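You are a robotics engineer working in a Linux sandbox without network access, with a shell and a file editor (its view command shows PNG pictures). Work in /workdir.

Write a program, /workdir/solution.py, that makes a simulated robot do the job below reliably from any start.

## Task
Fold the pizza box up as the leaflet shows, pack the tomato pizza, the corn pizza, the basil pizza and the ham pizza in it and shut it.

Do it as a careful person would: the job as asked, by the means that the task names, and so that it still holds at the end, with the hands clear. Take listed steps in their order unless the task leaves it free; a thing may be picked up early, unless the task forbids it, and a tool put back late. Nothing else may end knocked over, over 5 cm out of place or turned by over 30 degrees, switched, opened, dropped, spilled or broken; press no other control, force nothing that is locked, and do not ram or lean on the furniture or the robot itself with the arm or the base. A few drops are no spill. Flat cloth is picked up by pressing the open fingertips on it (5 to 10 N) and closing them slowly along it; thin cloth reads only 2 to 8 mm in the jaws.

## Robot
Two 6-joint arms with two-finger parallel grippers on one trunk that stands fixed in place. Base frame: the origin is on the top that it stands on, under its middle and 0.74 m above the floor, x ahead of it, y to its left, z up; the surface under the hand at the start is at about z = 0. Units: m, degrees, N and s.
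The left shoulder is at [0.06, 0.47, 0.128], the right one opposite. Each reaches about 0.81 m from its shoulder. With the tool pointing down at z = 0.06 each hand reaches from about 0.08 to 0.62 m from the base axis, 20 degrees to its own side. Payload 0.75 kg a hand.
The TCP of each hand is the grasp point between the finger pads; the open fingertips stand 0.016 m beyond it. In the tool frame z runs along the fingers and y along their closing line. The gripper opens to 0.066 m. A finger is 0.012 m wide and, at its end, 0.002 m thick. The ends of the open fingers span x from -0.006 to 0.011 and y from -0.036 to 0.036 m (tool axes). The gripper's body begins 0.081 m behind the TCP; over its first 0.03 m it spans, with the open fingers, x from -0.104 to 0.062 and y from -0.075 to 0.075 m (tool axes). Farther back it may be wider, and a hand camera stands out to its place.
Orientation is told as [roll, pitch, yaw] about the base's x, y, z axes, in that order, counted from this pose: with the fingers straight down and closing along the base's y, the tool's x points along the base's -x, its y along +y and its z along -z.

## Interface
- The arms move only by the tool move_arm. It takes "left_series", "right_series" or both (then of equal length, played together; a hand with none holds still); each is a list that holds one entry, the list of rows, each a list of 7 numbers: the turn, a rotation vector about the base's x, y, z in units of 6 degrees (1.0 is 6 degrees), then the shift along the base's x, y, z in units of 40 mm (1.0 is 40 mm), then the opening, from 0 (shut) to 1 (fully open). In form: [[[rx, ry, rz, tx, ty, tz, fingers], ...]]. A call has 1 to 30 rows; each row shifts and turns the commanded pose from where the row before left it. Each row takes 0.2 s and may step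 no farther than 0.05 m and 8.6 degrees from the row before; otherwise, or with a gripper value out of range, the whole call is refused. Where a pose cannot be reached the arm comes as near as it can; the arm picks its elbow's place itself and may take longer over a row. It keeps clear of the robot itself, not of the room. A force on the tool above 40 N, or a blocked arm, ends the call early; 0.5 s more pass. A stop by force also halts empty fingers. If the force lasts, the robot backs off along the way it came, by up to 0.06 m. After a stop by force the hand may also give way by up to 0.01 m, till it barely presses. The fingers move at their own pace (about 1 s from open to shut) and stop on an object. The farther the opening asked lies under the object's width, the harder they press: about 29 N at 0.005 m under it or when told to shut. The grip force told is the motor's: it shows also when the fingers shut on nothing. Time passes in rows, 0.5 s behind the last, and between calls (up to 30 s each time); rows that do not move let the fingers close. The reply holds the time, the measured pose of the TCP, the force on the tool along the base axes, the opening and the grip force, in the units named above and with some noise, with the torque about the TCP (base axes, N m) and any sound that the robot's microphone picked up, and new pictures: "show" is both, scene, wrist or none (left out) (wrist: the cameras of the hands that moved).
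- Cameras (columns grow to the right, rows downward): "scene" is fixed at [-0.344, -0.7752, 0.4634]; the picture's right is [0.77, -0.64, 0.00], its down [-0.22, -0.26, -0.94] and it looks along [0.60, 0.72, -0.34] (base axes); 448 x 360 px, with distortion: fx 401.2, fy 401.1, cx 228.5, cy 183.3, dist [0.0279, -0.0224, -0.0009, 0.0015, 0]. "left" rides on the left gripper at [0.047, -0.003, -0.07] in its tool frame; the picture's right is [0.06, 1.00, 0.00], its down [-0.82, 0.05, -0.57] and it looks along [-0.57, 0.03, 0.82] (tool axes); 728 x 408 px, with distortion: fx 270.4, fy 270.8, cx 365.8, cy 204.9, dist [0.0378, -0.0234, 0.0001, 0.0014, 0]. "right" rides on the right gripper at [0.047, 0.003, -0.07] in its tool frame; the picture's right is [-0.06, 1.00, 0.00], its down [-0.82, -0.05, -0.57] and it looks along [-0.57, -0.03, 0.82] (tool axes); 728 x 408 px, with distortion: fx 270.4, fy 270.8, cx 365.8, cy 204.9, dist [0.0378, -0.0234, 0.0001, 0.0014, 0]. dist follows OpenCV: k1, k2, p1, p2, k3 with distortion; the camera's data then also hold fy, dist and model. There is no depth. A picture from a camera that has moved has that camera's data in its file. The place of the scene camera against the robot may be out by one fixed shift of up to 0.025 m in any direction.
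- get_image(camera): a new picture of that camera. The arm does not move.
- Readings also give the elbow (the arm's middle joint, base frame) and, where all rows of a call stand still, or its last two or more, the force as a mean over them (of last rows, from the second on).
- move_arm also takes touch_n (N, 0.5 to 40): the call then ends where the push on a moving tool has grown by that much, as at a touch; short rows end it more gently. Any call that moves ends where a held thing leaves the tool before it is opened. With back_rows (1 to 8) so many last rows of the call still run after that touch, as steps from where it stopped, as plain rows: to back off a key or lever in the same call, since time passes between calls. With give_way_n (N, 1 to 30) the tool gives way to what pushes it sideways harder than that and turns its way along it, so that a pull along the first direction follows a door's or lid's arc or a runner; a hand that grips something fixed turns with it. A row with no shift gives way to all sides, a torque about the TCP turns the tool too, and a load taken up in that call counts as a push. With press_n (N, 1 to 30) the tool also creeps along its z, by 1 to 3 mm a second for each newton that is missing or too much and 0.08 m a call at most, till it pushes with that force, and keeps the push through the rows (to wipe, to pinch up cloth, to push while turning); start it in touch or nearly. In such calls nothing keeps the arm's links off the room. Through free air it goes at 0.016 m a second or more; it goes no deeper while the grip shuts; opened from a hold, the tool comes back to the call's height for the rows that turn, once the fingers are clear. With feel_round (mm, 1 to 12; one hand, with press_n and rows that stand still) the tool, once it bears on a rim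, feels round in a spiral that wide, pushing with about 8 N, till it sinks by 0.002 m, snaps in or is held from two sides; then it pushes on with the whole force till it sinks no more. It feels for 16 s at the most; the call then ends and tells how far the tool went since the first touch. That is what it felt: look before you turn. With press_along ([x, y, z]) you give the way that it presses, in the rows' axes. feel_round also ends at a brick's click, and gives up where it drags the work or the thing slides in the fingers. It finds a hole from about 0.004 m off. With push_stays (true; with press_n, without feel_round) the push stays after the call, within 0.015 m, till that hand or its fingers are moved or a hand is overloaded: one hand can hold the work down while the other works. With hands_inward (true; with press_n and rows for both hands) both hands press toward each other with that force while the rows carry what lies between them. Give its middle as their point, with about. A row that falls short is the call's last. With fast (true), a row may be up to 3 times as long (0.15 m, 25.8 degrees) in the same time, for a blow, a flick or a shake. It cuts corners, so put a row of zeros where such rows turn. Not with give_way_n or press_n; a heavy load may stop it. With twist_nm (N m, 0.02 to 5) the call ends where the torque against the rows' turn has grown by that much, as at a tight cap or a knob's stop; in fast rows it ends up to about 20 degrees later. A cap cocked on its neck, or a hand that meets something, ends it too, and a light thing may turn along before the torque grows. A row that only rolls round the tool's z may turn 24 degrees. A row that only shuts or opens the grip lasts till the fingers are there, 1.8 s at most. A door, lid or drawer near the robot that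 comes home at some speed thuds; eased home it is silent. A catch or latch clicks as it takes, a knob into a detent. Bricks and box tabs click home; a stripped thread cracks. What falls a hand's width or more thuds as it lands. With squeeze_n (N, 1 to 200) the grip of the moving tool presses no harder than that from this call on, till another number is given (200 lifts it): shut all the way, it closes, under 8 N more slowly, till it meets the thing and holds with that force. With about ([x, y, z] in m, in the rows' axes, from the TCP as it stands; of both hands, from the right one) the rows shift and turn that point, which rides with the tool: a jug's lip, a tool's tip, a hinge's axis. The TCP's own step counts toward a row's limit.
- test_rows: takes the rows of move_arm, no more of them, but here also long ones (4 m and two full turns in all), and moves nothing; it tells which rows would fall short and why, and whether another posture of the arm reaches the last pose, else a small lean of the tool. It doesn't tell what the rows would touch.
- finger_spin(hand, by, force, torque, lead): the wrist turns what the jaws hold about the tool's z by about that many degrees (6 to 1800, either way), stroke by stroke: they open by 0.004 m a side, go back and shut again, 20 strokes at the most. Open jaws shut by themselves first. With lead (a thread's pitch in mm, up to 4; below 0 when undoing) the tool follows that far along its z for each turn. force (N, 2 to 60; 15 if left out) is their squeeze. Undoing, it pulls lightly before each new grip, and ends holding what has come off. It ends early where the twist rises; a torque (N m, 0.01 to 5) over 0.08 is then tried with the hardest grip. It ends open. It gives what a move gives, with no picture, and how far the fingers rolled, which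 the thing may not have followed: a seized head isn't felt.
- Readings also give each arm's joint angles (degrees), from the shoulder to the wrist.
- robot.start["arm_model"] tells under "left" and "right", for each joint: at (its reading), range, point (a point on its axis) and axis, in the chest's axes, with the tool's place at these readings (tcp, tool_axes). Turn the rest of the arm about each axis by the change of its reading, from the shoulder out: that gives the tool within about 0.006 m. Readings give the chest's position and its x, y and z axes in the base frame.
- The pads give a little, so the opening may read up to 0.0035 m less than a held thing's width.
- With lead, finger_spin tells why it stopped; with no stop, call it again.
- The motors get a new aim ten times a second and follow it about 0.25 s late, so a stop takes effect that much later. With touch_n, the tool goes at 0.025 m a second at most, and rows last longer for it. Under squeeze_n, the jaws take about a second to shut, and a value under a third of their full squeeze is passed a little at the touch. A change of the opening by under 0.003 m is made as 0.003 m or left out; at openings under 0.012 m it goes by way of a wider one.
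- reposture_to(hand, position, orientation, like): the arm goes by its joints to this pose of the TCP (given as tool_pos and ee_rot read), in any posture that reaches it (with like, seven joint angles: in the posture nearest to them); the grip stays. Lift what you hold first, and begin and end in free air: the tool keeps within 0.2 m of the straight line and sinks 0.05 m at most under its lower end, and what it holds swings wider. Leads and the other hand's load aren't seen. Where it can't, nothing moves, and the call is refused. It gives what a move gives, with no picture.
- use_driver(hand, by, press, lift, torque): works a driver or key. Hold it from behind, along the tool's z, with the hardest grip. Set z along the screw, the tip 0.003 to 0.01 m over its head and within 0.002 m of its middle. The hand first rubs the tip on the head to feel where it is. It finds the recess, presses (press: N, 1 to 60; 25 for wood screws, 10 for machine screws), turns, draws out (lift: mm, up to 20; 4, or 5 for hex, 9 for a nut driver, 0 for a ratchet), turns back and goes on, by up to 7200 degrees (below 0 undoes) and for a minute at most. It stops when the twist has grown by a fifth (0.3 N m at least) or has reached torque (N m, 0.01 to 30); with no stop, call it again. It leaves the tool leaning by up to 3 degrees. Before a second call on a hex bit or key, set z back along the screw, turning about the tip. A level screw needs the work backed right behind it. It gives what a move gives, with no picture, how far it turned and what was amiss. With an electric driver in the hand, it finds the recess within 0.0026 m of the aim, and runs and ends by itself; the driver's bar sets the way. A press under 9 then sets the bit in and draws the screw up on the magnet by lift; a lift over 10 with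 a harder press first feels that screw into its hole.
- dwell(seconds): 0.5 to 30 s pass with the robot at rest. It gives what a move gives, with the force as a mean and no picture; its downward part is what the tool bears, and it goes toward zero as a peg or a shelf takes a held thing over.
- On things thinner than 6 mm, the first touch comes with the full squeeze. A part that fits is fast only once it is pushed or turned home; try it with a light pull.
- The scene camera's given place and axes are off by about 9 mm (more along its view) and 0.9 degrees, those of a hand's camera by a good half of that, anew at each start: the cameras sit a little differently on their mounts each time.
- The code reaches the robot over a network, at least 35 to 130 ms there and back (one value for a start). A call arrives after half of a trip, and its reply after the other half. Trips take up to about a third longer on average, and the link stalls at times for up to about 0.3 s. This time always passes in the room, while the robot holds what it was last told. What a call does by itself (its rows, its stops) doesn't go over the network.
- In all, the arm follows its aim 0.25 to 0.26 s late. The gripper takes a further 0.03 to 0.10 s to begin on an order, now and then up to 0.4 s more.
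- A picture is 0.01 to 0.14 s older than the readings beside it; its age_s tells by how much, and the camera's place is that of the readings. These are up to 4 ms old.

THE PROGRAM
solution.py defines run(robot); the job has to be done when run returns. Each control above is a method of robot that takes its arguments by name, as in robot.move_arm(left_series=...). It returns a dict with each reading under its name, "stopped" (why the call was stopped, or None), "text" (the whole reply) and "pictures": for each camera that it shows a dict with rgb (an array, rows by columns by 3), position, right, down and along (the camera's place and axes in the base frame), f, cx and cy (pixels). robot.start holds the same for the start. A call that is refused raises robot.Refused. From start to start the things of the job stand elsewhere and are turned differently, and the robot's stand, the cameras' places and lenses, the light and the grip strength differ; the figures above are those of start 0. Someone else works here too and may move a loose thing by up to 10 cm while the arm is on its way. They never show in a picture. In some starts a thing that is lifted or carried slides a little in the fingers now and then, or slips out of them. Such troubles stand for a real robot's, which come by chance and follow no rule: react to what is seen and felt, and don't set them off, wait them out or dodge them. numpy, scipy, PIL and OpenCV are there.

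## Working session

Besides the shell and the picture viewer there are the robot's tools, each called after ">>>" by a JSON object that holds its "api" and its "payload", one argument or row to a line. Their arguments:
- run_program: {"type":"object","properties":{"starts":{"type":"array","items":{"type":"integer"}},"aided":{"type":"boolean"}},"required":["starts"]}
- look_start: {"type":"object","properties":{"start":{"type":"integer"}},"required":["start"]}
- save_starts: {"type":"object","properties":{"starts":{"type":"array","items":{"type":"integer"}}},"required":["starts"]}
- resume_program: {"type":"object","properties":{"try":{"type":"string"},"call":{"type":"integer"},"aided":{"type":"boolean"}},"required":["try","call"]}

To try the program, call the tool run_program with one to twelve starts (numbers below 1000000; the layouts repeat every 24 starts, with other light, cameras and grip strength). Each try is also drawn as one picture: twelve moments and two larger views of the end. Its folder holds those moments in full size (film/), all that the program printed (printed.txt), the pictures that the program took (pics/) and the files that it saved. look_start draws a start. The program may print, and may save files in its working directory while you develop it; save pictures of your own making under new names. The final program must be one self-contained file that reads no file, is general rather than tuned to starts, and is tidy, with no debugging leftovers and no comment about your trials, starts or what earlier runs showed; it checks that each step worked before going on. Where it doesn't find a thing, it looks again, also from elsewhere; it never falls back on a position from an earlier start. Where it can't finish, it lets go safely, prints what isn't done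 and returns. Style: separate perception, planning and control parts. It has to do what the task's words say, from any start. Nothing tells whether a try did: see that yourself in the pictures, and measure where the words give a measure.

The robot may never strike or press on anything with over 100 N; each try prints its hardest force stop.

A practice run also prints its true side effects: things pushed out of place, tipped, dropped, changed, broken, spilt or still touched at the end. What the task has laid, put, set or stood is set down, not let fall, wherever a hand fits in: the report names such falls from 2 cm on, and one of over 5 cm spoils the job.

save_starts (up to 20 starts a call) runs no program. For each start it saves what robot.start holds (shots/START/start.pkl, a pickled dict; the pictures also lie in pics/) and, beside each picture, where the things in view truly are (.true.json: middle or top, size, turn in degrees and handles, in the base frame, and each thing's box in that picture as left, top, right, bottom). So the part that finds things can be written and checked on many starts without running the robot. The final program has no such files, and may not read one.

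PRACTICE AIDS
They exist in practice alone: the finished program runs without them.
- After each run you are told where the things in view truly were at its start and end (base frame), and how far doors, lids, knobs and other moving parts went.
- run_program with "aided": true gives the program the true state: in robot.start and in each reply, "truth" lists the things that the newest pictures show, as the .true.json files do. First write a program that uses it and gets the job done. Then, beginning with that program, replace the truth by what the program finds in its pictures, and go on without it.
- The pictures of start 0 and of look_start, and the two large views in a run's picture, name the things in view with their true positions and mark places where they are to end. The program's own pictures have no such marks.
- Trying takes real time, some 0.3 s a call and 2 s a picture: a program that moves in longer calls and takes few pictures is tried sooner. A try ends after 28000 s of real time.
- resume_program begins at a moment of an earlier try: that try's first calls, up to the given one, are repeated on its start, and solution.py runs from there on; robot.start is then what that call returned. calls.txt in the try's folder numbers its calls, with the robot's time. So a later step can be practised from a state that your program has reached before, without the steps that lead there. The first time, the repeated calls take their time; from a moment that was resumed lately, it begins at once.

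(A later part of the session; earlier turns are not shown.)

```bash
cd /workdir && cat src/b_perception.py
```

```text
# =============================================================== perception

def brownness(rgb):
    return (rgb[..., 0] - rgb[..., 2]) / (rgb.sum(-1) + 12)


def is_card(rgb):
    return (brownness(rgb) > 0.063) & (rgb.mean(-1) > 36) & (rgb[..., 0] < 1.32 * rgb[..., 1])


def is_pale(rgb):
    """Card in shade looks greyish, so a dim colour has to be greyer still to count."""
    light = rgb.mean(-1)
    return (brownness(rgb) < np.interp(light, [95, 125], [0.028, 0.047])) & (light > 60)


def card_map(rgb):
    """1 where the picture shows card, -1 where it shows something pale, and 0 elsewhere."""
    return cv2.morphologyEx(is_card(rgb).astype(np.float32), cv2.MORPH_OPEN, np.ones((3, 3))) - is_pale(rgb)


def table_colour(picture):
    """The colour in which a camera shows the pale table."""
    rgb = np.asarray(picture["rgb"], float).reshape(-1, 3)
    plain = rgb[brownness(rgb) < 0.09]
    light = plain.mean(1)
    return np.median(plain[light > 0.7 * np.percentile(light, 95)], 0)


class View:
    """A picture with the lens and the pose of its camera (axes: right, down, along as columns).

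    Its colours are balanced so that the table shows as a grey of 170."""

    def __init__(self, picture, white):
        self.position = np.array(picture["position"], float)
        self.axes = nearest_rotation(np.column_stack([picture[k] for k in ("right", "down", "along")]))
        self.focal = np.array([picture["f"], picture.get("fy", picture["f"])], float)
        self.centre = np.array([picture["cx"], picture["cy"]], float)
        self.dist = np.array(picture.get("dist", np.zeros(5)), float)
        self.rgb = cv2.GaussianBlur((picture["rgb"] * (170 / white)).astype(np.float32), (0, 0), 0.7)
        self.marks = card_map(self.rgb)

    def at(self, position, axes):
        view = object.__new__(View)
        vars(view).update(vars(self), position=position, axes=axes)
        return view

    def nudged(self, change):
        """The view turned by change[:3] about its own place and shifted by change[3:]."""
        return self.at(self.position + change[3:], rot(change[:3]) @ self.axes)

    def project(self, points):
        local = (points - self.position) @ self.axes
        depth = np.maximum(local[..., 2], 1e-3)
        x, y = local[..., 0] / depth, local[..., 1] / depth
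        k1, k2, p1, p2, k3 = self.dist
        r2 = np.minimum(x * x + y * y, 3.0)
        gain = 1 + r2 * (k1 + r2 * (k2 + r2 * k3))
        u = x * gain + 2 * p1 * x * y + p2 * (r2 + 2 * x * x)
        v = y * gain + p1 * (r2 + 2 * y * y) + 2 * p2 * x * y
        pixels = np.stack([u, v], -1) * self.focal + self.centre
        return np.where(((r2 < 3.0) & (depth > 5e-3))[..., None], pixels, -1e4)

    def rays(self, pixels):
        """Directions of the rays through pixels, scaled to a depth of one."""
        matrix = np.array([[self.focal[0], 0, self.centre[0]], [0, self.focal[1], self.centre[1]], [0, 0, 1]])
        flat = cv2.undistortPoints(np.asarray(pixels, float).reshape(-1, 1, 2), matrix, self.dist)[:, 0]
        return np.column_stack([flat, np.ones(len(flat))]) @ self.axes.T

    def shows(self, pixels, margin=4):
        return ((pixels > margin) & (pixels < np.array(self.rgb.shape[1::-1]) - 1 - margin)).all(-1)

    def sample(self, pixels, image=None):
        pixels = pixels.astype(np.float32)
        return cv2.remap(self.rgb if image is None else image, pixels[..., 0], pixels[..., 1],
                         cv2.INTER_LINEAR, borderValue=(np.nan,) * 3)

    def across(self, points, along, outward):
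        """Pixels of edge points, and the unit normals of their edges in the picture."""
        pixels = self.project(points)
        tangent = self.project(points + 0.2 * MM * along) - pixels
        normal = tangent[:, ::-1] * [-1, 1] / (np.linalg.norm(tangent, axis=1, keepdims=True) + 1e-12)
        side = ((self.project(points + 0.2 * MM * outward) - pixels) * normal).sum(1)
        return pixels, normal * np.where(side < 0, -1, 1)[:, None]


def peak_offsets(strength, offsets):
    """Sub-pixel place and height of the highest peak in each row."""
    strength = np.clip(np.nan_to_num(strength), 0, None)
    near = np.abs(offsets[None] - offsets[strength.argmax(1)][:, None]) <= 1.5
    weight = near * strength ** 2
    return (weight * offsets).sum(1) / (weight.sum(1) + 1e-12), strength.max(1)


# Outline of a finger as its own camera sees it: from the tip's middle, tool axes, fingers shut.
FINGER_EDGE = np.array([[12.53, 16.77, -40], [4.93, 0.1, -1.6], [-4.93, -0.25, -2.4], [-19.04, 3.67, -40]]) * MM


def blank_fingers(view, opening):
    """Strikes a hand's own fingers, whose lit faces may look pale, out of its view (given in tip axes)."""
    for side in (1, -1):
        edge = (FINGER_EDGE + [0, opening / 2, 0]) * [1, side, 1]
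        tip = view.project(edge[1:3])
        far = tip + 30 * (view.project(edge[1:3] + 0.3 * (edge[[0, 3]] - edge[1:3])) - tip)
        cv2.fillConvexPoly(view.marks, np.int32([far[0], *tip, far[1]]), 0)


def fit_mount(shots):
    """Pose of a hand's camera from the fingertips, out of [(view in tip axes, opening)]."""
    points, along = [], []
    for k, (first, last, count) in enumerate(((0.3, 0.95, 14), (0.25, 0.75, 6), (0.05, 0.7, 14))):
        edge = FINGER_EDGE[k + 1] - FINGER_EDGE[k]
        points += [FINGER_EDGE[k] + share * edge for share in np.linspace(first, last, count)]
        along += [unit(edge)] * count
    points, along, change = np.array(points), np.array(along), np.zeros(6)
    outward = np.array([[1, 0, 1]] * 14 + [[0, -1, 0]] * 6 + [[0, -1, 0]] * 14, float)
    for reach in (35, 25, 15, 8, 4, 3, 3):
        found = []
        for view, opening in shots:
            for side in (1, -1):
                flip = np.array([1, side, 1])
                edge = (points + [0, opening / 2, 0]) * flip
                pixels, normal = view.nudged(change).across(edge, along * flip, outward * flip)
                offsets = np.arange(-reach, reach + 0.1, 0.25)
                red = view.sample(pixels[:, None] + normal[:, None] * offsets[:, None])[..., 0]
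                shift, height = peak_offsets((red[:, 4:] - red[:, :-4]) * (red[:, :-4] < 110), offsets[2:-2])
                keep = height > 6
                found.append((view, edge[keep], (pixels + normal * shift[:, None])[keep], normal[keep]))

        def misses(x):
            return np.concatenate([((v.nudged(x).project(p) - t) * n).sum(1) for v, p, t, n in found]
                                  + [x / np.array([20, 20, 20, 12, 12, 12]) / MM])
        change = least_squares(misses, change, loss="soft_l1", f_scale=0.5, x_scale=MM).x
    view = shots[0][0].nudged(change)
    return (view.position, view.axes), np.mean(np.abs(misses(change)[:-6]) < 0.8)


def silhouette(eye, frame, angles, chosen=slice(None)):
    """Samples of the box's outline as seen from the eye: panel, flat place, point, tangent and way out."""
    poses = panel_poses(angles, frame)
    panel, flat = Box.EDGE_PANEL[chosen], Box.EDGE_POINT[chosen]
    points = carried(poses, panel, flat)
    tangent = np.einsum("nij,nj->ni", poses[0][panel], Box.EDGE_ALONG[chosen])
    outward = np.cross(tangent, unit(points - eye))
    keep = np.linalg.norm(outward, axis=1) > 0.2
    outward = unit(outward + 1e-12)
    covered = lambda mm: box_covers(poses, eye, points + outward * mm * MM)
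    left, right = covered(0.3), covered(-0.3)
    outward *= np.where(left, -1, 1)[:, None]
    keep &= (left != right) & ~covered(1.5) & ~covered(4.0)
    return [column[keep] for column in (panel, flat, points, tangent, outward)]


def box_edges(view, frame, angles):
    """The part of the box's outline that is in view: panel, flat place, pixel and outward normal."""
    shown = view.shows(view.project(carried(panel_poses(angles, frame), Box.EDGE_PANEL, Box.EDGE_POINT)))
    panel, flat, *edge = silhouette(view.position, frame, angles, shown)
    return (panel, flat, *view.across(*edge))


def edge_strength(view, pixels, normal, reach):
    """How much each offset along the normals looks like a step from card, or its dark cut edge, to table."""
    offsets = np.arange(-reach - 9, reach + 4.1, 0.5)
    rgb = view.sample(pixels[:, None] + normal[:, None] * offsets[:, None])
    matter = np.clip(np.maximum(brownness(rgb) / 0.13, (95 - rgb.mean(-1)) / 45), 0, 1)
    card, pale = is_card(rgb), is_pale(rgb)
    good = (card[:, :-22] | card[:, 5:-17] | card[:, 10:-12]) & ~pale[:, 10:-12] & pale[:, 22:]
    return np.nan_to_num((matter[:, 14:-8] - matter[:, 18:-4]) * good), offsets[16:-6]


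def matched_edges(view, frame, angles, reach):
    """The outline in view, and how many pixels further out the picture has its edge (infinite where it has none)."""
    panel, flat, pixels, normal = box_edges(view, frame, angles)
    shift, height = peak_offsets(*edge_strength(view, pixels, normal, reach)) if len(panel) else (0, panel)
    return panel, flat, pixels, normal, np.where(height > 0.2, shift, np.inf)


def belied(view, poses, panel, pixels, normal):
    """The panels of those outline samples beside which card shows in place of table, or the reverse.

    The ears are too slim to go by."""
    if not len(panel):
        return panel
    probes = np.vstack([pixels - 5 * normal, pixels + 5 * normal])
    covered = box_covers(poses, view.position, view.position + view.rays(probes))
    wrong = (view.sample(probes[None], view.marks)[0] * np.where(covered, 1, -1) < -0.5).reshape(2, -1).any(0)
    return panel[wrong & ~Box.EARS[panel]]


def search_place(view, place, angles, radius, degrees, skipped=borne_by()):
    """The place around this one at which the box's outline parts card from table best, and how well."""
    marks = cv2.GaussianBlur(view.marks, (0, 0), 2)
    place, best = np.array(place, float), 0.0
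    for grid, turns, band in ((8 * MM, np.arange(-degrees, degrees + 1, 3.0), 9 * MM), (2.5 * MM, range(-3, 4), 4 * MM)):
        panel, _, points, _, outward = silhouette(view.position, box_frame(place), angles)
        keep = np.flatnonzero(~skipped[panel])[::3]
        if not len(keep):
            break
        probes = np.stack([points[keep] - band * outward[keep], points[keep] + band * outward[keep]])
        steps = np.arange(-np.ceil(radius / grid), np.ceil(radius / grid) + 1) * grid
        shifts = np.array([(x, y, 0) for x in steps for y in steps if np.hypot(x, y) < radius + grid])
        pivot, found = points.mean(0) * [1, 1, 0], []
        for angle in turns:
            spin = turn(UP, angle)
            inner, outer = (np.nan_to_num(view.sample(view.project(side + shifts[:, None]), marks))
                            for side in (probes - pivot) @ spin.T + pivot)
            scores = (inner.clip(0) * (-outer).clip(0) + 0.3 * (inner.clip(max=0) - outer.clip(0))).sum(1)
            middle = spin @ ([*place[:2], 0] - pivot) + pivot + shifts[scores.argmax()]
            found.append((scores.max(), *middle[:2], place[2] + np.radians(angle)))
        best, *place = max(found)
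        radius = 8 * MM
    return np.array(place), best


def scan_crease(view, frame, angles, name, believed, doubt):
    """The angle of one crease at which its panels cover the most card and the least table."""
    k, moving, angles = Box.NAMES.index(name), borne_by(name), angles.copy()
    marks = view.marks[::3, ::3]
    rows, columns = np.nonzero(marks)
    points, marks = view.position + view.rays(np.column_stack([columns, rows]) * 3), marks[rows, columns]
    poses = panel_poses(angles, frame)
    hinge = carried(poses, [k], np.array([[*Box.PANELS[name][1], 0]]) * MM)[0] - view.position
    near = np.linalg.norm(np.cross(unit(points - view.position), hinge), axis=1) < 0.26
    keep = near & ~box_covers(poses, view.position, points, ~moving)
    moving &= Box.EARS == Box.EARS[k]       # a wall is found by itself, however its ears stand
    trials, scores = believed + np.radians(np.arange(-99, 100, 3.0)), []
    trials = trials[(np.abs(trials - believed) <= 3.5 * doubt) & (trials > np.radians(-60 if Box.EARS[k] else -3))]
    for angles[k] in trials:
        scores.append(marks[keep][box_covers(panel_poses(angles, frame), view.position, points[keep], moving)].sum())
    scores = np.array(scores) - 12 * np.log1p(((trials - believed) / doubt) ** 2)
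    return trials[scores.argmax()]


class World:
    """Kalman filter over both arms' corrections, the box's place and its creases' angles."""

    ARM_DOUBT = np.r_[np.radians([1.0, 0.6, 0.6, 3.0, 1.5, 1.5]), [0.7 * MM] * 3, np.radians([0.4] * 3)]
    ARM_DRIFT = 0.04 * ARM_DOUBT
    VIEW_DOUBT = np.r_[np.radians([0.15] * 3), [0.6 * MM] * 3]
    SLOTS = {"left": slice(0, 12), "right": slice(12, 24)}
    PLACE = slice(24, 27)
    CREASES = slice(27, None)

    def __init__(self, hands):
        self.hands = hands
        self.contradicted = []      # panels that the last picture did not show where they were believed to be
        self.state = np.zeros(27 + len(Box.NAMES))
        self.doubt = np.diag(np.r_[self.ARM_DOUBT, self.ARM_DOUBT, np.full(3 + len(Box.NAMES), 1e-4)] ** 2)

    @property
    def place(self):
        return self.state[self.PLACE].copy()

    @property
    def angles(self):
        return self.state[self.CREASES].copy()

    def frame(self):
        return box_frame(self.place)

    def angle(self, name):
        return float(np.degrees(self.angles[Box.NAMES.index(name)]))

    def expect(self, name, degrees, doubt):
        """Sets what a crease is believed to stand at."""
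        k = 27 + Box.NAMES.index(name)
        self.doubt[k, :] = self.doubt[:, k] = 0
        self.state[k], self.doubt[k, k] = np.radians(degrees), np.radians(doubt) ** 2

    def loosen(self, shift, degrees, place=None):
        """The box may have moved by this much, from its last place or from a new one."""
        self.doubt[self.PLACE, self.PLACE] += np.diag([shift, shift, np.radians(degrees)]) ** 2
        if place is not None:
            self.state[self.PLACE] = place

    def camera(self, hand, state):
        """Pose of a hand's camera, carried along as if the box stood at the present estimate."""
        position, axes = hand.model.tip(hand.q, state[self.SLOTS[hand.name]])
        position, axes = position + axes @ hand.mount[0], axes @ hand.mount[1]
        back = rot(UP * (self.state[26] - state[26]))
        return back @ (position - [*state[24:26], 0]) + [*self.state[24:26], 0], back @ axes

    def view(self, hand, picture):
        view = View(picture, hand.white).at(*hand.mount)
        blank_fingers(view, hand.opening)
        return view.at(*self.camera(hand, self.state))

    def take(self, gain, change, shrink):
        """The Kalman update; the hands get their new corrections."""
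        self.state = self.state + gain @ change
        self.doubt = self.doubt - gain @ shrink @ gain.T
        for name, hand in self.hands.items():
            hand.correct(self.state[self.SLOTS[name]].copy())

    def touched(self, hand, lever, height):
        """A fingertip, lever along the closing line, rests on something at this height."""
        def tip_height(state):
            position, axes = hand.model.tip(hand.q, state[self.SLOTS[hand.name]])
            return position[2] + lever * axes[2, 1]
        now = tip_height(self.state)
        link = np.array([[(tip_height(self.state + 1e-5 * e) - now) / 1e-5 for e in np.eye(len(self.state))]])
        spread = link @ self.doubt @ link.T + (0.5 * MM) ** 2
        if abs(height - now) < 5 * MM:
            self.take(self.doubt @ link.T / spread, np.array([height - now]), spread)

    def observe(self, hand, picture, wary=False):
        """Takes in a picture and tells whether it shows the box, at its place or moved.

        If wary, panels that the picture contradicts are at last sought anew."""
        slot = self.SLOTS[hand.name]
        self.doubt[slot, slot] += np.diag(self.ARM_DRIFT ** 2)
        state, doubt = self.state, self.doubt
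        for stage, (shift, degrees) in enumerate([(0, 0), (8 * MM, 2)] + [(45 * MM, 12)] * (1 + wary)):
            self.state, self.doubt = state.copy(), doubt.copy()
            self.loosen(shift, degrees)
            for name in self.contradicted if stage == 3 else ():
                self.expect(name, self.angle(name), 20)
            if self.update(hand, self.view(hand, picture)):
                return True
        self.state, self.doubt = state, doubt
        return False

    def link(self, hand, view):
        """How the view and the creases change with the state, and the inverse of their covariance."""
        count = len(Box.NAMES)
        link = np.zeros((6 + count, len(self.state)))
        link[6:, self.CREASES] = np.eye(count)
        for k in range(27):
            position, axes = self.camera(hand, self.state + 1e-5 * np.eye(len(self.state))[k])
            link[:6, k] = np.r_[rotvec(axes @ view.axes.T), position - view.position] / 1e-5
        return link, np.linalg.inv(link @ self.doubt @ link.T + np.diag(np.r_[self.VIEW_DOUBT, np.zeros(count)] ** 2))

    def update(self, hand, view):
        """Searches as widely as the doubts ask, fits, and takes the result if the picture bears it out."""
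        doubts = np.sqrt(np.diag(self.doubt))
        unsure = [name for name, doubt in zip(Box.NAMES, doubts[self.CREASES]) if doubt > np.radians(6)]
        skipped, lost = borne_by(*unsure), doubts[self.PLACE][0] > 20 * MM
        variance = np.diag(np.linalg.inv(self.link(hand, view)[1]))
        spread = np.sqrt(variance[3:5].max() + 0.2 ** 2 * variance[:2].max())
        change = np.zeros(6 + len(Box.NAMES))
        if spread > 4 * MM:
            degrees = 3 * min(12, np.ceil(np.degrees(np.sqrt(variance[2]))))
            place, score = search_place(view, self.place, self.angles, min(3 * spread, 0.13), degrees, skipped)
            if lost:
                if score < 10:
                    return False
                self.state[self.PLACE] = place
            change[2] = self.place[2] - place[2]
            change[3:6] = rot(change[:3]) @ (view.position - [*place[:2], 0]) + [*self.place[:2], 0] - view.position
        if unsure:
            change = self.fit(view, change, self.link(hand, view)[1], (16, 8, 4), skipped)[0]
            for name in unsure:
                doubt = doubts[self.CREASES][Box.NAMES.index(name)]
                angle = scan_crease(view.nudged(change[:6]), self.frame(), self.angles, name,
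                                    np.radians(self.angle(name)), doubt)
                self.expect(name, np.degrees(angle), np.degrees(doubt))
            change[6:] = 0
        link, prior = self.link(hand, view)
        change, seen = self.fit(view, change, prior, (10 if unsure else 16, 8, 4, 3, 3))
        borne_out = self.bears_out(view.nudged(change[:6]), self.angles + change[6:])
        gain = self.doubt @ link.T @ prior
        jumped = not lost and np.linalg.norm((gain @ change)[self.PLACE][:2]) > 16 * MM
        if jumped or not borne_out or change @ prior @ change > 45:
            return False
        self.take(gain, change, np.linalg.inv(prior) - np.linalg.inv(prior + seen))
        return True

    def fit(self, view, change, prior, reaches, skipped=borne_by()):
        """The change of the view and of the creases that lays the box's outline on the picture's.

        Also gives the information in the picture."""
        frame, angles, seen = self.frame(), self.angles, np.zeros_like(prior)
        for reach in reaches:
            panel, flat, pixels, normal, shift = matched_edges(view.nudged(change[:6]), frame, angles + change[6:], reach)
            ok = np.isfinite(shift) & ~skipped[panel]
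            if ok.sum() < 12:
                break
            panel, flat, target, normal = panel[ok], flat[ok], pixels[ok] + normal[ok] * shift[ok, None], normal[ok]

            def misses(x):
                points = carried(panel_poses(angles + x[6:], frame), panel, flat)
                return ((view.nudged(x[:6]).project(points) - target) * normal).sum(1)
            miss = misses(change)
            jac = np.column_stack([(misses(change + 1e-5 * e) - miss) / 1e-5 for e in np.eye(len(change))])
            for k in range(5):
                weight = 0.7 / (1 + (miss / (reach if k < 2 else max(0.5, reach / 8))) ** 2)
                seen = jac.T @ (jac * weight[:, None])
                change = change - np.linalg.solve(seen + prior, jac.T @ (weight * miss) + prior @ change)
                miss = misses(change)
        return change, seen

    def bears_out(self, view, angles):
        """Whether the picture shows the box's outline, with few places that contradict it."""
        panel, _, pixels, normal, shift = matched_edges(view, self.frame(), angles, 3)
        met = np.abs(shift) < 1.5
        good, bad = panel[met], belied(view, panel_poses(angles, self.frame()), panel[~met], pixels[~met], normal[~met])
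        self.contradicted = [name for k, name in enumerate(Box.NAMES)
                             if k and (bad == k).sum() > 4 + 0.3 * (good == k).sum()]
        return len(good) >= 25 and len(bad) < 8 + 0.3 * len(good)
```

```bash
cd /workdir && cat src/a_model.py src/f_fold.py src/c_pizza.py; cat mock.py
```

```text
# =============================================================== the box's model

def box_panels():
    """name: (parent, crease's middle, outward direction, convex outline) of the flat blank, in mm.

    The box's frame has x away from the robot's mast, y toward the lid and z up."""
    both = lambda half: half + [(-x, y) for x, y in half[::-1]]
    panels = {
        "base": (None, (0, 0), (1, 0), both([(86.5, -91.5), (86.5, 91.5)])),
        "front wall": ("base", (0, -91.5), (0, -1), both([(87, -141.5), (87, -91.5)])),
        "wall top": ("front wall", (0, -141.5), (0, -1), both([(84, -148.5), (84, -141.5)])),
        "inner wall": ("wall top", (0, -148.5), (0, -1), both([(81, -198), (84, -148.5)])),
        "back wall": ("base", (0, 91.5), (0, 1), both([(87, 91.5), (87, 141.5)])),
        "lid": ("back wall", (0, 141.5), (0, 1), both([(82, 141.5), (82, 314.7)])),
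        "lid flap": ("lid", (0, 314.7), (0, 1), both([(77.5, 314.7), (65.5, 356.5)])),
    }
    for side, s in (("near", -1), ("far", 1)):
        mirrored = lambda outline: [(s * x, y) for x, y in outline]
        panels[f"{side} wall"] = ("base", (s * 86.5, 0), (s, 0),
                                  mirrored([(86.5, -88), (136.5, -88), (136.5, 88), (86.5, 88)]))
        panels[f"{side} front ear"] = (f"{side} wall", (s * 112, -88), (0, -1), mirrored(
            [(89.5, -88), (89.5, -149), (124.5, -149), (134.5, -129), (134.5, -88)]))
        panels[f"{side} back ear"] = (f"{side} wall", (s * 112, 88), (0, 1), mirrored(
            [(89.5, 88), (134.5, 88), (134.5, 125), (125, 144.5), (89.5, 144.5)]))
        panels[f"{side} wing"] = ("lid", (s * 82, 230), (s, 0), mirrored(
            [(82, 146), (96, 152), (110, 166), (123.7, 192), (123.7, 292), (82, 308)]))
    return panels


def edge_samples(panels, card):
    """Points on both faces' outlines of all panels: panel number, flat place and direction."""
    samples = []
    for number, (_, _, _, outline) in enumerate(panels.values()):
        corners = np.array(outline, float) * MM
        for a, b in zip(corners, np.roll(corners, -1, 0)):
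            length = np.linalg.norm(b - a)
            for s in np.arange(3 * MM, length - 2 * MM, 4 * MM):
                point = a + (b - a) * s / length
                on_tab = point[1] < -197 * MM and 28 * MM < abs(point[0]) < 67 * MM
                samples += [(number, [*point, z], [*unit(b - a), 0]) for z in (0, card) if not on_tab]
    return [np.array(column) for column in zip(*samples)]


class Box:
    """The blank as the leaflet draws it."""

    CARD = 3 * MM
    PANELS = box_panels()
    NAMES = list(PANELS)
    EARS = np.char.endswith(NAMES, " ear")
    EDGE_PANEL, EDGE_POINT, EDGE_ALONG = edge_samples(PANELS, CARD)


def box_frame(place):
    """Origin and axes of the box from its middle and the heading of its lid."""
    x, y, heading = place
    toward_lid = np.array([np.cos(heading), np.sin(heading), 0.0])
    across = np.cross(toward_lid, UP)
    return np.array([x, y, 0.0]), np.column_stack([across * np.sign(across[0]), toward_lid, UP])


def panel_poses(angles, frame):
    """For each panel the matrix and shift that take its flat points to the base frame."""
    mats, shifts = [], []
    for (parent, middle, outward, _), angle in zip(Box.PANELS.values(), angles):
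        if parent is None:
            shift, mat = frame
        else:
            k = Box.NAMES.index(parent)
            hinge = np.array([middle[0] * MM, middle[1] * MM, Box.CARD / 2])
            fold = rot(np.array([outward[1], -outward[0], 0]) * angle)
            mat, shift = mats[k] @ fold, shifts[k] + mats[k] @ (hinge - fold @ hinge)
        mats.append(mat)
        shifts.append(shift)
    return np.array(mats), np.array(shifts)


def carried(poses, panel, flat):
    return np.einsum("nij,nj->ni", poses[0][panel], flat) + poses[1][panel]


def borne_by(*names):
    """Marks the panels of these names and those that hang on them."""
    marks = np.zeros(len(Box.NAMES), bool)
    for k, (panel, (parent, *_)) in enumerate(Box.PANELS.items()):
        marks[k] = panel in names or (parent is not None and marks[Box.NAMES.index(parent)])
    return marks


def box_covers(poses, eye, points, which=None):
    """Whether the rays from the eye through the points meet the card (of the marked panels)."""
    covered = np.zeros(len(points), bool)
    for k, (mat, shift, (_, _, _, outline)) in enumerate(zip(*poses, Box.PANELS.values())):
        if which is not None and not which[k]:
            continue
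        start, rays = (eye - shift) @ mat, (points - eye) @ mat
        corners = np.array(outline) * MM
        inward = (np.roll(corners, -1, 0) - corners)[:, ::-1] * [-1, 1]
        inward *= np.sign(((corners.mean(0) - corners) * inward).sum(1))[:, None]
        for z in np.linspace(0, Box.CARD, 3):
            far = (z - start[2]) / (rays[:, 2] + 1e-12)
            hit = start[:2] + rays[:, :2] * far[:, None]
            covered |= (far > 0) & (hit @ inward.T >= (corners * inward).sum(1)).all(1)
    return covered


# =============================================================== planning: folding

class Fold(NamedTuple):
    """How a panel that lies flat on the table is creased."""
    crease: str
    edge: tuple         # flat place of the edge that the outer finger catches
    camera: tuple       # side on which the hand's camera stands
    along: float        # where the hand works, along the crease toward the camera
    vantage: tuple      # where the hand looks at the standing panel
    enough: float       # degrees at which the panel has to come to rest
    bend: float         # degrees to which it is bent for that, as card springs back
    room: float = 25    # how far inside the crease a low panel may be pinned without folding the next crease


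FOLDS = {fold.crease: fold for fold in (
    Fold("near wall", (-136.5, 0), (0, 1, 0), 20, (-60, 110), 87, 158),
    Fold("far wall", (136.5, 0), (0, 1, 0), 20, (60, 110), 87, 158),
    Fold("inner wall", (0, -198), (-1, 0, 0), 0, (0, -120), 75, 148, 9),
    Fold("lid flap", (0, 356.5), (1, 0, 0), 30, (45, 290), 73, 134),
    Fold("far wing", (123.7, 230), (0, 1, 0), 0, (55, 280), 84, 151),
    Fold("near wing", (-123.7, 230), (0, 1, 0), 0, (-55, 280), 84, 151),
)}


class Stroke:
    """One fingertip pins the card inside a crease; the other draws the panel up as the hand rolls and closes."""

    ROLL = 41           # degrees; the card clings to a finger that leans further

    def __init__(self, bench, fold, bend, press):
        self.bench, self.hand, self.fold, self.bend, self.press = bench, bench.lid_hand, fold, bend, press
        _, middle, outward, _ = Box.PANELS[fold.crease]
        self.out = np.array([*outward, 0.0])
        self.hinge = np.array([*middle, 3.0]) + np.array(fold.camera) * fold.along
        edge = bench.on_panel(fold.crease, (*fold.edge, 1.5)) - self.hinge
        reach, self.rise = edge @ self.out, (edge[2] + 1.5) * (edge[2] > 3)
        self.radius = np.hypot(reach, self.rise)
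        self.flat = self.rise < 0.24 * reach
        self.steep = self.rise > self.radius - 25
        self.inset = min(61 - reach, 15 if self.flat else self.radius - 8, np.inf if self.steep else fold.room)

    def at(self, roll, opening, under=0, press=None, pull=0):
        """The inner fingertip at its place; under is how much narrower than that the fingers are told to be."""
        across, press = self.out * cos(roll) + UP * sin(roll), self.press if press is None else press
        aim = self.bench.aim(self.hinge - self.out * self.inset + across * opening / 2,
                             self.out * sin(roll) - UP * cos(roll), self.fold.camera,
                             max(0, opening - under), -press * UP - pull * self.out)
        return aim.but(lever=-opening / 2 * MM * np.sign(aim.axes[:, 1] @ self.bench.way(across)))

    def span(self, roll):
        """The opening at which the outer fingertip stays at the panel's edge."""
        return self.inset * cos(roll) + np.sqrt(max(0, self.radius ** 2 - (self.rise + self.inset * sin(roll)) ** 2))

    def last_opening(self):
        """The opening at which the rolled hand has bent the panel fully."""
        inset = max(3, self.inset - self.slip())
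        return (inset * sin(self.bend) + 1.5 * cos(self.bend) + 1.5) / sin(self.bend - self.ROLL)

    def run(self):
        """A low panel is only drawn up: closing on it would jam its edge."""
        self.set_down()
        if self.flat:
            self.catch_edge()
        else:
            self.draw_up()
        if self.steep:
            self.close()
        self.bench.arms.dwell(8)
        self.release()

    def set_down(self):
        bench, arms, hand = self.bench, self.bench.arms, self.hand
        over = self.at(0, 66, press=0)
        bench.travel(hand, over.shifted(bench.way(self.out * 6 + UP * 8) * MM))
        arms.settle(hand)
        arms.go(hand, over.shifted(6 * MM * UP), over, self.at(0, 66, press=7), step=0.004)
        if self.rise > 2.5 or hand.tips(bench.way(self.out))[0][2] < hand.tips(bench.way(self.out))[1][2] + 2 * MM:
            bench.world.touched(hand, hand.aim.lever, Box.CARD)

    def catch_edge(self):
        """The outer fingertip comes along the table and bites the cut edge."""
        arms, hand, opening = self.bench.arms, self.hand, self.span(0)
        first = -np.degrees(3.2 / opening)
        arms.go(hand, self.at(0, 66), self.at(first, 66), *[self.at(first, opening, 1)] * 2, squeeze_n=16)
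        arms.go(hand, *[self.at(first, opening, 8, pull=7)] * 2)
        slack = hand.opening / MM - opening
        arms.go(hand, *[self.at(roll, self.span(roll) + slack, 12 + max(0, slack), pull=7 * (roll < 30))
                        for roll in (*np.arange(first + 1, 18, 1.5), *sweep(18, self.ROLL, 2))])

    def draw_up(self):
        arms, hand, opening = self.bench.arms, self.hand, self.span(0)
        arms.go(hand, *[self.at(0, 66)] * 2, *[self.at(0, opening, 1)] * 2, squeeze_n=10 if self.steep else 7)
        arms.go(hand, *[self.at(0, opening, 8)] * 2)
        for before, roll in zip((0, 12, 24), (12, 24, self.ROLL)):
            opening = max(self.last_opening(), hand.opening / MM + max(-6, self.span(roll) - self.span(before)))
            arms.go(hand, self.at(roll, opening, min(6, opening - self.last_opening())), degrees=3)

    def slip(self):
        """How far the pinning fingertip has slid toward the crease."""
        tip = self.bench.local(self.hand.tips(self.bench.way(self.out))[0])
        return self.inset + (tip - self.hinge) @ self.out

    def close(self):
        hand, before = self.hand, np.inf
        while self.last_opening() + 1 < hand.opening / MM < before - 0.7:
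            before, end = hand.opening / MM, self.last_opening()
            opening = max(end, before - 2)
            self.bench.arms.go(hand, self.at(self.ROLL, opening, min(6, opening - end)), squeeze_n=13)

    def release(self):
        """Opens with the card still pinned, so that the panel does not push the box away as it springs back."""
        hand, opening = self.hand, min(62, self.hand.opening / MM) + 3.5
        self.inset -= self.slip()
        hand.aim = hand.aim.but(opening=opening * MM)
        free = self.at(self.ROLL - 5, 66, press=0)
        self.bench.arms.go(hand, *[self.at(self.ROLL, wider, press=12) for wider in sweep(opening, 66, 3)],
                           self.at(self.ROLL, 66, press=0), free,
                           free.shifted(self.bench.way(UP * 30 + self.out * 4) * MM),
                           free.shifted(70 * MM * UP))


def crease(bench, name):
    """Strokes a panel up till it is seen to rest far enough; a low panel shows its angle only from above its edge."""
    fold, hand, world = FOLDS[name], bench.lid_hand, bench.world
    bend, press, outward = fold.bend, 24, np.array(Box.PANELS[name][2])
    spot = lambda: bench.vantage(*(fold.vantage + 50 * outward * (world.angle(name) < 50)), fold.camera)
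    for _ in range(14):
        bench.inspect(hand, spot)
        angle = world.angle(name)
        if angle >= fold.enough:
            return
        bend = min(bend + 3 * (angle > 70), 170)
        stroke = Stroke(bench, fold, bend, press)
        try:
            stroke.run()
        except Stopped:
            press = max(press - 3, 15)
            bench.let_go(hand)
        world.loosen(7 * MM, 2)
        world.expect(name, *((min(0.62 * (bend - 8), angle + 40), 30) if stroke.steep else (angle + 15, 15)))
        for ear in Box.NAMES if angle > 60 else ():     # the table bends the ears of a wall that is bent far
            if Box.PANELS[ear][0] == name and ear.endswith("ear"):
                world.expect(ear, -15, 10)
    raise Unfinished(f"the {name} does not stay up")


def fold_side_walls(bench):
    """The near wall goes first where the mast leaves room for it; the box is then carried to where both are free."""
    room = np.linalg.norm((bench.local(np.zeros(3)) - [-108, FOLDS["near wall"].along, 0])[:2])
    first, second = ("near", "far") if room >= 128 else ("far", "near")
    crease(bench, f"{first} wall")
    bench.place_box(first, 0.185 + 0.007 * SIDES[first], 0.115)
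    crease(bench, f"{second} wall")


def turn_ear(bench, hand, side, end):
    """Takes an ear loosely between the fingers from above and turns it in; tells whether it came along."""
    arms, world, ear, wall = bench.arms, bench.world, f"{side} {end} ear", f"{side} wall"
    outward = np.array([*Box.PANELS[ear][2], 0])
    flat = np.array([116.5 * SIDES[side], 0, 1.5]) + outward * (129 if end == "front" else 126)

    def at(angle, opening, lean=91):
        return bench.aim(bench.on_panel(ear, flat, {ear: angle, wall: lean}), DOWN,
                         bench.panel(ear, {ear: angle, wall: 90})[0] @ outward, opening)
    first, bend, rest = world.angle(ear), 153, 94
    if first < 30:
        first = np.clip(first, -30, -15)
    around = at(first, 44, world.angle(wall))
    bench.travel(hand, around.shifted(35 * MM * UP))
    arms.go(hand, around, at(first, 5), step=0.01)
    arms.go(hand, *[at(angle, 5) for angle in sweep(first, bend, 6)])
    arms.dwell(7)
    arms.go(hand, at(bend, 0), at(bend, 0), squeeze_n=12)
    turned = bench.holds_card(hand)
    arms.go(hand, *[at(bend, 9)] * 2, *[at(angle, 9) for angle in sweep(bend - 5, rest, 6)],
            at(rest, 24), at(rest, 24).shifted(70 * MM * UP))
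    world.expect(ear, *((90, 3) if turned else (-15, 25)))
    world.expect(wall, world.angle(wall) - 2, 3)
    world.loosen(2 * MM, 1)
    return turned


def fold_ears(bench, end):
    """One hand holds the box down while the other turns both ears at one end in."""
    hand, holder = (bench.front_hand, bench.lid_hand)[::1 if end == "front" else -1]
    way = bench.side(hand)
    bench.inspect(holder, lambda: bench.overview(holder, 100, 130))
    bench.hold(holder, 60 if end == "front" else -30)
    for side in ("far", "near"):
        ear = f"{side} {end} ear"
        if bench.world.angle(ear) > 75:
            continue
        bench.world.expect(ear, bench.world.angle(ear), 10)
        for _ in range(3):
            bench.inspect(hand, lambda: bench.vantage(50 * SIDES[side], 150 * way, (0, way, 0)))
            if turn_ear(bench, hand, side, end):
                break
        else:
            raise Unfinished(f"the {ear} is not caught")
    bench.inspect(hand, lambda: bench.vantage(0, 150 * way, (0, way, 0)))
    bench.park(hand)
    bench.unhold(holder)
    bench.park(holder)


def fold_front_ears(bench):
    bench.place_box("far", 0.195, 0.115)
    fold_ears(bench, "front")


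def fold_back_ears(bench):
    bench.place_box("near", 0.195, 0.025)
    fold_ears(bench, "back")


def crease_inner_wall(bench):
    crease(bench, "inner wall")


def crease_lid(bench):
    for name in ("lid flap", "far wing", "near wing"):
        crease(bench, name)


# =============================================================== perception of the pizzas

class Pizza(NamedTuple):
    middle: np.ndarray      # of its top
    heading: float          # of one of its edges, in degrees

    SIZE = 56 * MM
    HEIGHT = 17 * MM

    def gap(self, point):
        """How far a point lies outside the pizza, seen from above."""
        return np.abs((point - self.middle) @ turn(UP, self.heading))[:2].max() - self.SIZE / 2


def toppings(rgb):
    """For each pizza, where the colours are those of its topping."""
    red, green, blue = np.moveaxis(np.nan_to_num(rgb) + 4, -1, 0)
    return {"tomato": (red > 2.0 * green) & (blue > 0.6 * green) & (red > 70),
            "corn": (blue < 0.42 * green) & (red > green) & (red < 1.45 * green),
            "basil": (green > 1.15 * red) & (green > 1.15 * blue),
            "ham": (red > 1.3 * green) & (red < 2.0 * green) & (blue > 0.9 * green) & (red > 105)}


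def top_view(view, middle, heading, reach, grid):
    """A level square of points round the middle, and their colours."""
    steps = np.arange(-reach, reach + grid / 2, grid)
    points = middle + np.stack(np.meshgrid(steps, steps, [0.0]), -1)[:, :, 0] @ turn(UP, heading).T
    return points, view.sample(view.project(points))


def spot_topping(view, name, middle, reach):
    """The place round the middle where a pizza's topping shows most, or None."""
    points, rgb = top_view(view, middle, 0, reach, 2 * MM)
    shares = {kind: cv2.GaussianBlur(mask.astype(np.float32), (0, 0), 6) for kind, mask in toppings(rgb).items()}
    lead = 2 * shares[name] - sum(shares.values())
    return points.reshape(-1, 3)[lead.argmax()] if lead.max() > 0.1 else None


def fit_square(view, middle, heading):
    """How well the best square of a pizza's size near the middle lies on edges of the picture, and that square."""
    points, rgb = top_view(view, middle, heading, 46 * MM, MM)
    side, sides = round(Pizza.SIZE / MM), []
    for image in (rgb, rgb.transpose(1, 0, 2)):
        step = np.nan_to_num(np.abs(image[:, 2:] - image[:, :-2]).sum(-1) / (image[:, 2:] + image[:, :-2] + 40).sum(-1))
        line = np.sqrt(cv2.blur(np.minimum(step[1:-1], 0.3), (1, side - 7)).clip(0))[side // 2:-side // 2]
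        sides.append(line[:, side:] + line[:, :-side])
    score = cv2.GaussianBlur(sides[0] + sides[1].T, (0, 0), 0.7)
    weight = np.clip(score - 0.97 * score.max(), 0, None) + 1e-9
    inner = points[1 + side // 2:-1 - side // 2, 1 + side // 2:-1 - side // 2]
    return score.max(), Pizza((inner * weight[..., None]).sum((0, 1)) / weight.sum(), heading)


def find_pizza(view, name, middle, reach):
    """A pizza round the middle, with the height of its top judged by its size, or None."""
    spot = spot_topping(view, name, np.array([*middle[:2], 24 * MM]), reach)
    if spot is None:
        return None
    along_ray = lambda point, z: view.position + (point - view.position) * (view.position[2] - z) / (view.position - point)[2]
    best = lambda trials: max((fit_square(view, *trial) for trial in trials), key=lambda fit: fit[0])
    pizza = best((along_ray(spot, z * MM), heading) for z in (18, 29) for heading in range(0, 90, 5))[1]
    pizza = best((along_ray(pizza.middle, z * MM), pizza.heading) for z in range(10, 40, 2))[1]
    score, pizza = best((pizza.middle, pizza.heading + change) for change in range(-4, 5))
    return pizza if score > 0.9 else None
"""kinematic mock: runs the planner with perfect looks; reports joint ranges"""
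import sys; sys.path.insert(0,'/workdir')
import dev,pickle,json,glob,numpy as np
from dev import *
def truth(k):
    T={}
    for f in glob.glob(f'/workdir/shots/{k%24}/**/*.true.json',recursive=True):
        d=json.load(open(f)); d=d if isinstance(d,list) else d.get('things',d)
        for t in d: T[t['name']]=t
    return T
class R:
    class Refused(Exception): pass
def make(k):
    r=R(); r.start=pickle.load(open(f'/workdir/shots/{k}/start.pkl','rb')); b=Bench(r); A=b.arms; b.qs=[]; b.calls=0; b.rows=0; b.pics=0; dev.B=b; dev.log=lambda *a:0
    def move(ways,step=.03,degrees=6.5,**o):
        b.calls+=1
        for h,aims in ways.items():
            for a in spaced(h.aim,aims,step,degrees):
                try: h.commit(h.rows([a])[1])
                except Unfinished: print('UNREACHED',who(h),b.local(a.position),np.degrees(h.aim_q)); raise
                h.q=h.aim_q; h.opening=max(a.opening,.002); b.rows+=1; b.qs.append((who(h),b.step,np.degrees(h.q),a))
    def restart(h,q): h.q=h.aim_q=q; h.aim=Aim(*h.pose(),h.aim.opening); h.commanded=h.model.chain(q)[:2]; h.was_halted=False
    def look(h,wary=False): b.pics+=1; return True
    A.move=move; A.restart=restart; A.dwell=lambda s:0; b.look=look; b.world.touched=lambda *a:0
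    t=truth(k)['pizza box']
    def rough():
        for h in A.hands.values():
            s=np.sign(h.model.shoulder[1]); restart(h,h.model.posture(np.array([.2,.26*s,.2]),from_rpy([0,20,-70*s])))
        return [*t['centre'][:2],(np.radians(t['yaw']+90)+np.pi)%(2*np.pi)-np.pi]
    T=truth(k); P={}
    for n in SLOTS:
        t_=T.get(n+' pizza') or dict(centre=[.15,-.25*np.sign(np.cos(np.radians(t['yaw']))),0],yaw=0); P[n]=Pizza(np.array([*t_['centre'][:2],.029]),t_['yaw'])
    def fp(view,name,*a):
        if b.last.get(name): P[name]=b.last[name]
        return P[name]
    b.last={}; dev.find_pizza=fp; A.picture=lambda n:0; b.world.view=lambda *a:0; Packer.holds=lambda s:True
    if not hasattr(Packer,'put0'):
        Packer.put0=Packer.put
        def put(s,name,fb): s.put0(name,fb); s.bench.last[name]=s.seen[name]
        Packer.put=put
    b.rough_place=rough; b.find_camera=lambda h: b.travel(h,h.within_reach(b.overview(h,110,130)))
    return b
if __name__=='__main__':
    for k in map(int,sys.argv[1:]) if sys.argv[1:] else range(24):
        b=make(k)
        try:
            for b.step,(what,step) in enumerate(STEPS): step(b)
        except Unfinished as e: print(k,'FAIL',what,e,[f.name for f in traceback.extract_tb(e.__traceback__)][1:])
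        if sys.argv[1:]:
            for w in 'LF':
                for s in range(len(STEPS)):
                    q=np.array([q for h,st,q,_ in b.qs if h==w and st==s])
                    if len(q): print(w,s,q.min(0).round(),q.max(0).round())
            print(k,'calls',b.calls,'rows',b.rows,'pics',b.pics)
```

```bash
cd /workdir && cat tmp/regress.py; cat off.py; grep -n "F  .*FW=[0-9/]* wt=" runs/09[0-7]*/log.txt | grep -v "FW=8[5-9]\|FW=9" | cut -c1-170 | head -30; ls runs | tail -40 | tr '\n' ' '; df -h /workdir | tail -1
```

```text
import sys; sys.path.insert(0,'/workdir')
import off; from off import *
for r in sys.argv[1:]:
    run=sorted(glob.glob(f'/workdir/runs/{r}'))[-1]; out=[]; n=0; E=[]
    for f in sorted(glob.glob(run+'/look*.pkl')):
        k=int(f[-7:-4]); w,h,pic=load(run,k); a0=w.angles; ok=dev._observe(w,h,pic); n+=1; T=tangles()
        odd=[f'{short(m)}={round(w.angle(m))}/{T[m]}' for m in T if m in Box.NAMES and abs(T[m]-w.angle(m))>8 and abs(w.angle(m)-np.degrees(a0[Box.NAMES.index(m)]))>3]
        if 'pizza box' in dev.RB.fresh and k>7: E.append(dev.B.local(np.array(dev.RB.fresh['pizza box']['centre']))[:2])
        if not ok or odd: out.append(f"{k}{'' if ok else 'FAIL'} {' '.join(odd)}")
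    print(r,n,out,'err',np.round(np.mean(np.abs(E),0),2))
"""replays saved looks offline: python3 off.py RUN 7-12 [true]"""
import sys; sys.path.insert(0,'/workdir')
import dev; from dev import *
def load(run,k):
    w,name,pic,T,side=pickle.load(open(f'{run}/look{k:03d}.pkl','rb'))
    w.contradicted=[]; B=dev.B=object.__new__(Bench); B.world=w; B.lid_side=side; B.lid_hand,B.front_hand=list(w.hands.values())[::int(side)]
    dev.RB=type('R',(),{'fresh':T,'n':0}); return w,w.hands[name],pic
if __name__=='__main__':
    run=sorted(glob.glob(f'/workdir/runs/{sys.argv[1]}'))[-1]; ims=[]
    ks=[k for p in sys.argv[2].split(',') for k in range(int(p.split('-')[0]),int(p.split('-')[-1])+1)]
    for k in ks:
        if not os.path.exists(f'{run}/look{k:03d}.pkl'): continue
        w,h,pic=load(run,k); t=time.time(); r=dev._observe(w,h,pic,len(sys.argv)>3); t=time.time()-t; T=tangles()
        print(k,r,w.contradicted,boxerr(),' '.join(f"{short(n)}={round(w.angle(n))}/{T[n]}" for n in Box.NAMES if n in T and (abs(T[n])>1 or abs(w.angle(n))>1.5)),f'{t:.1f}s')
        im=np.ascontiguousarray(pic['rgb'][...,::-1]).copy()
        for p in box_edges(w.view(h,pic),w.frame(),w.angles)[2]: cv2.circle(im,tuple(np.round(p).astype(int)),1,(0,0,255),-1)
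        ims.append(im[::-1,::-1])
    while len(ims)%2: ims.append(ims[0]*0)
    cv2.imwrite('/workdir/tmp/a.png',np.vstack([np.hstack(ims[i:i+2]) for i in range(0,min(len(ims),8),2)]))
runs/095_start32/log.txt:69: look 31 c273 F  [194 -83] 1 err [-3  1 -1] 1 FW=22 wt=0/2 iw=82 nw=87 nfe=87/90 nbe=-37 fw=90 ffe=90 fbe=-19/-17 
runs/095_start41/log.txt:94: look 41 c391 F  [196  86] 0 err [ 1  2 -1] 0 FW=23 wt=0/2 iw=78/76 nw=85 nfe=90 nbe=-39/-37 fw=89 ffe=90 fbe=-19 
runs/097_start1/log.txt:81: look 46 c320 F  [191 -83] 0 err [ 3 -1 -1] 1 FW=20/18 wt=0/2 iw=82/72 nw=87 nfe=84/87 nbe=9/-38 fw=89 fbe=-14 
runs/097_start12/log.txt:64: look 33 c302 F  [192 -97] 1 err [ 0 -1  0] 1 FW=42/49 wt=91/0 iw=88/78 nw=90 nfe=88 nbe=-37 fw=88 ffe=89 fbe=-13/-11 
runs/097_start12/log.txt:66: look 35 c306 F  [192 -98] 1 err [ 0 -2  0] 1 FW=41/49 wt=91/0 iw=88/78 nw=90 nfe=88 nbe=-37 fw=88 ffe=89 fbe=-13/-11 
runs/097_start12/log.txt:68: look 37 c310 F  [191 -98] 1 err [ 1 -2  0] 1 FW=41/49 wt=91/0 iw=88/78 nw=90 nfe=88 nbe=-37 fw=88 ffe=89 fbe=-13/-11 
runs/097_start12/log.txt:70: look 39 c314 F  [191 -98] 0 err [ 1 -2  0] 0 FW=42/49 wt=90/0 iw=88/78 nw=91 nfe=88 nbe=-37 fw=88 ffe=89 fbe=-13/-11 
runs/097_start12/log.txt:72: look 41 c318 F  [190 -97] 0 err [ 2 -1  0] 0 FW=42/49 wt=90/0 iw=88/78 nw=91 nfe=88 nbe=-37 fw=88 ffe=89 fbe=-13/-11 
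runs/097_start12/log.txt:74: look 43 c322 F  [190 -97] 0 err [ 2 -1  0] 0 FW=42/49 wt=90/0 iw=88/78 nw=91 nfe=88 nbe=-37 fw=88 ffe=89 fbe=-13/-11 
runs/097_start12/log.txt:82: look 49 c343 F  [193 -83] -1 err [ 2 -2 -1] 0 FW=42/49 wt=90/0 iw=88/78 nw=91 nfe=88 nbe=-37 fw=88 ffe=89 fbe=-13/-11 
runs/097_start12/log.txt:97: look 62 c375 F  [193 -82] -1 err [ 3 -2 -1] 0 FW=41/49 wt=90/0 iw=88/78 nw=91 nfe=88 nbe=-36 fw=88 ffe=89 fbe=-13/-11 
runs/097_start19/log.txt:69: look 37 c329 F  [194 -94] 1 err [ 1 -5  0] 0 FW=42/50 wt=91/2 iw=88/81 nw=89 nfe=88 nbe=-22 fw=89 ffe=89 fbe=-12 
runs/097_start19/log.txt:71: look 39 c333 F  [193 -94] 1 err [ 3 -5  0] 0 FW=42/50 wt=90/2 iw=-10/81 nw=89 nfe=85/88 nbe=-22 fw=88 ffe=89 fbe=-12 
runs/097_start19/log.txt:72: look 40 c335 F  [193 -95] 1 err [ 2 -6  0] 0 FW=42/50 wt=90/2 iw=-11/81 nw=89 nfe=85/88 nbe=-22 fw=89 ffe=89 fbe=-12 
runs/097_start19/log.txt:75: look 43 c348 F  [194 -84] 0 err [ 1 -6 -1] -0 FW=44/49 wt=24/2 iw=62/81 nw=89 nfe=85/88 nbe=-22 fw=89 ffe=89 fbe=-12 
runs/097_start8/log.txt:69: look 35 c355 F  [193 -63] 0 err [-3 -2  0] 1 FW=37/44 wt=91/28 iw=88/67 nw=87/89 nfe=86/88 nbe=-25 fw=88 ffe=90/88 fbe=-12 
runs/097_start8/log.txt:74: look 40 c372 F  [196 -79] 0 err [-5  0  0] 0 FW=40/44 wt=34/28 iw=86/67 nw=88 nbe=-25 fw=91/88 ffe=90/88 fbe=-12 
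082_start0 083_start0 084_start0 085_start0 086_start0 087_start0 088_start0 089_start0 090_start0 091_start0 092_start0 093_start0 094_start25 094_start32 094_start41 095_start25 095_start32 095_start41 096_start25 096_start28 096_start30 096_start41 097_start1 097_start11 097_start12 097_start19 097_start20 097_start23 097_start25 097_start8 098_start1 098_start12 098_start14 098_start18 098_start19 098_start2 098_start23 098_start4 098_start5 098_start7 /dev/vda        252G  6.6G   75G   9% /
```

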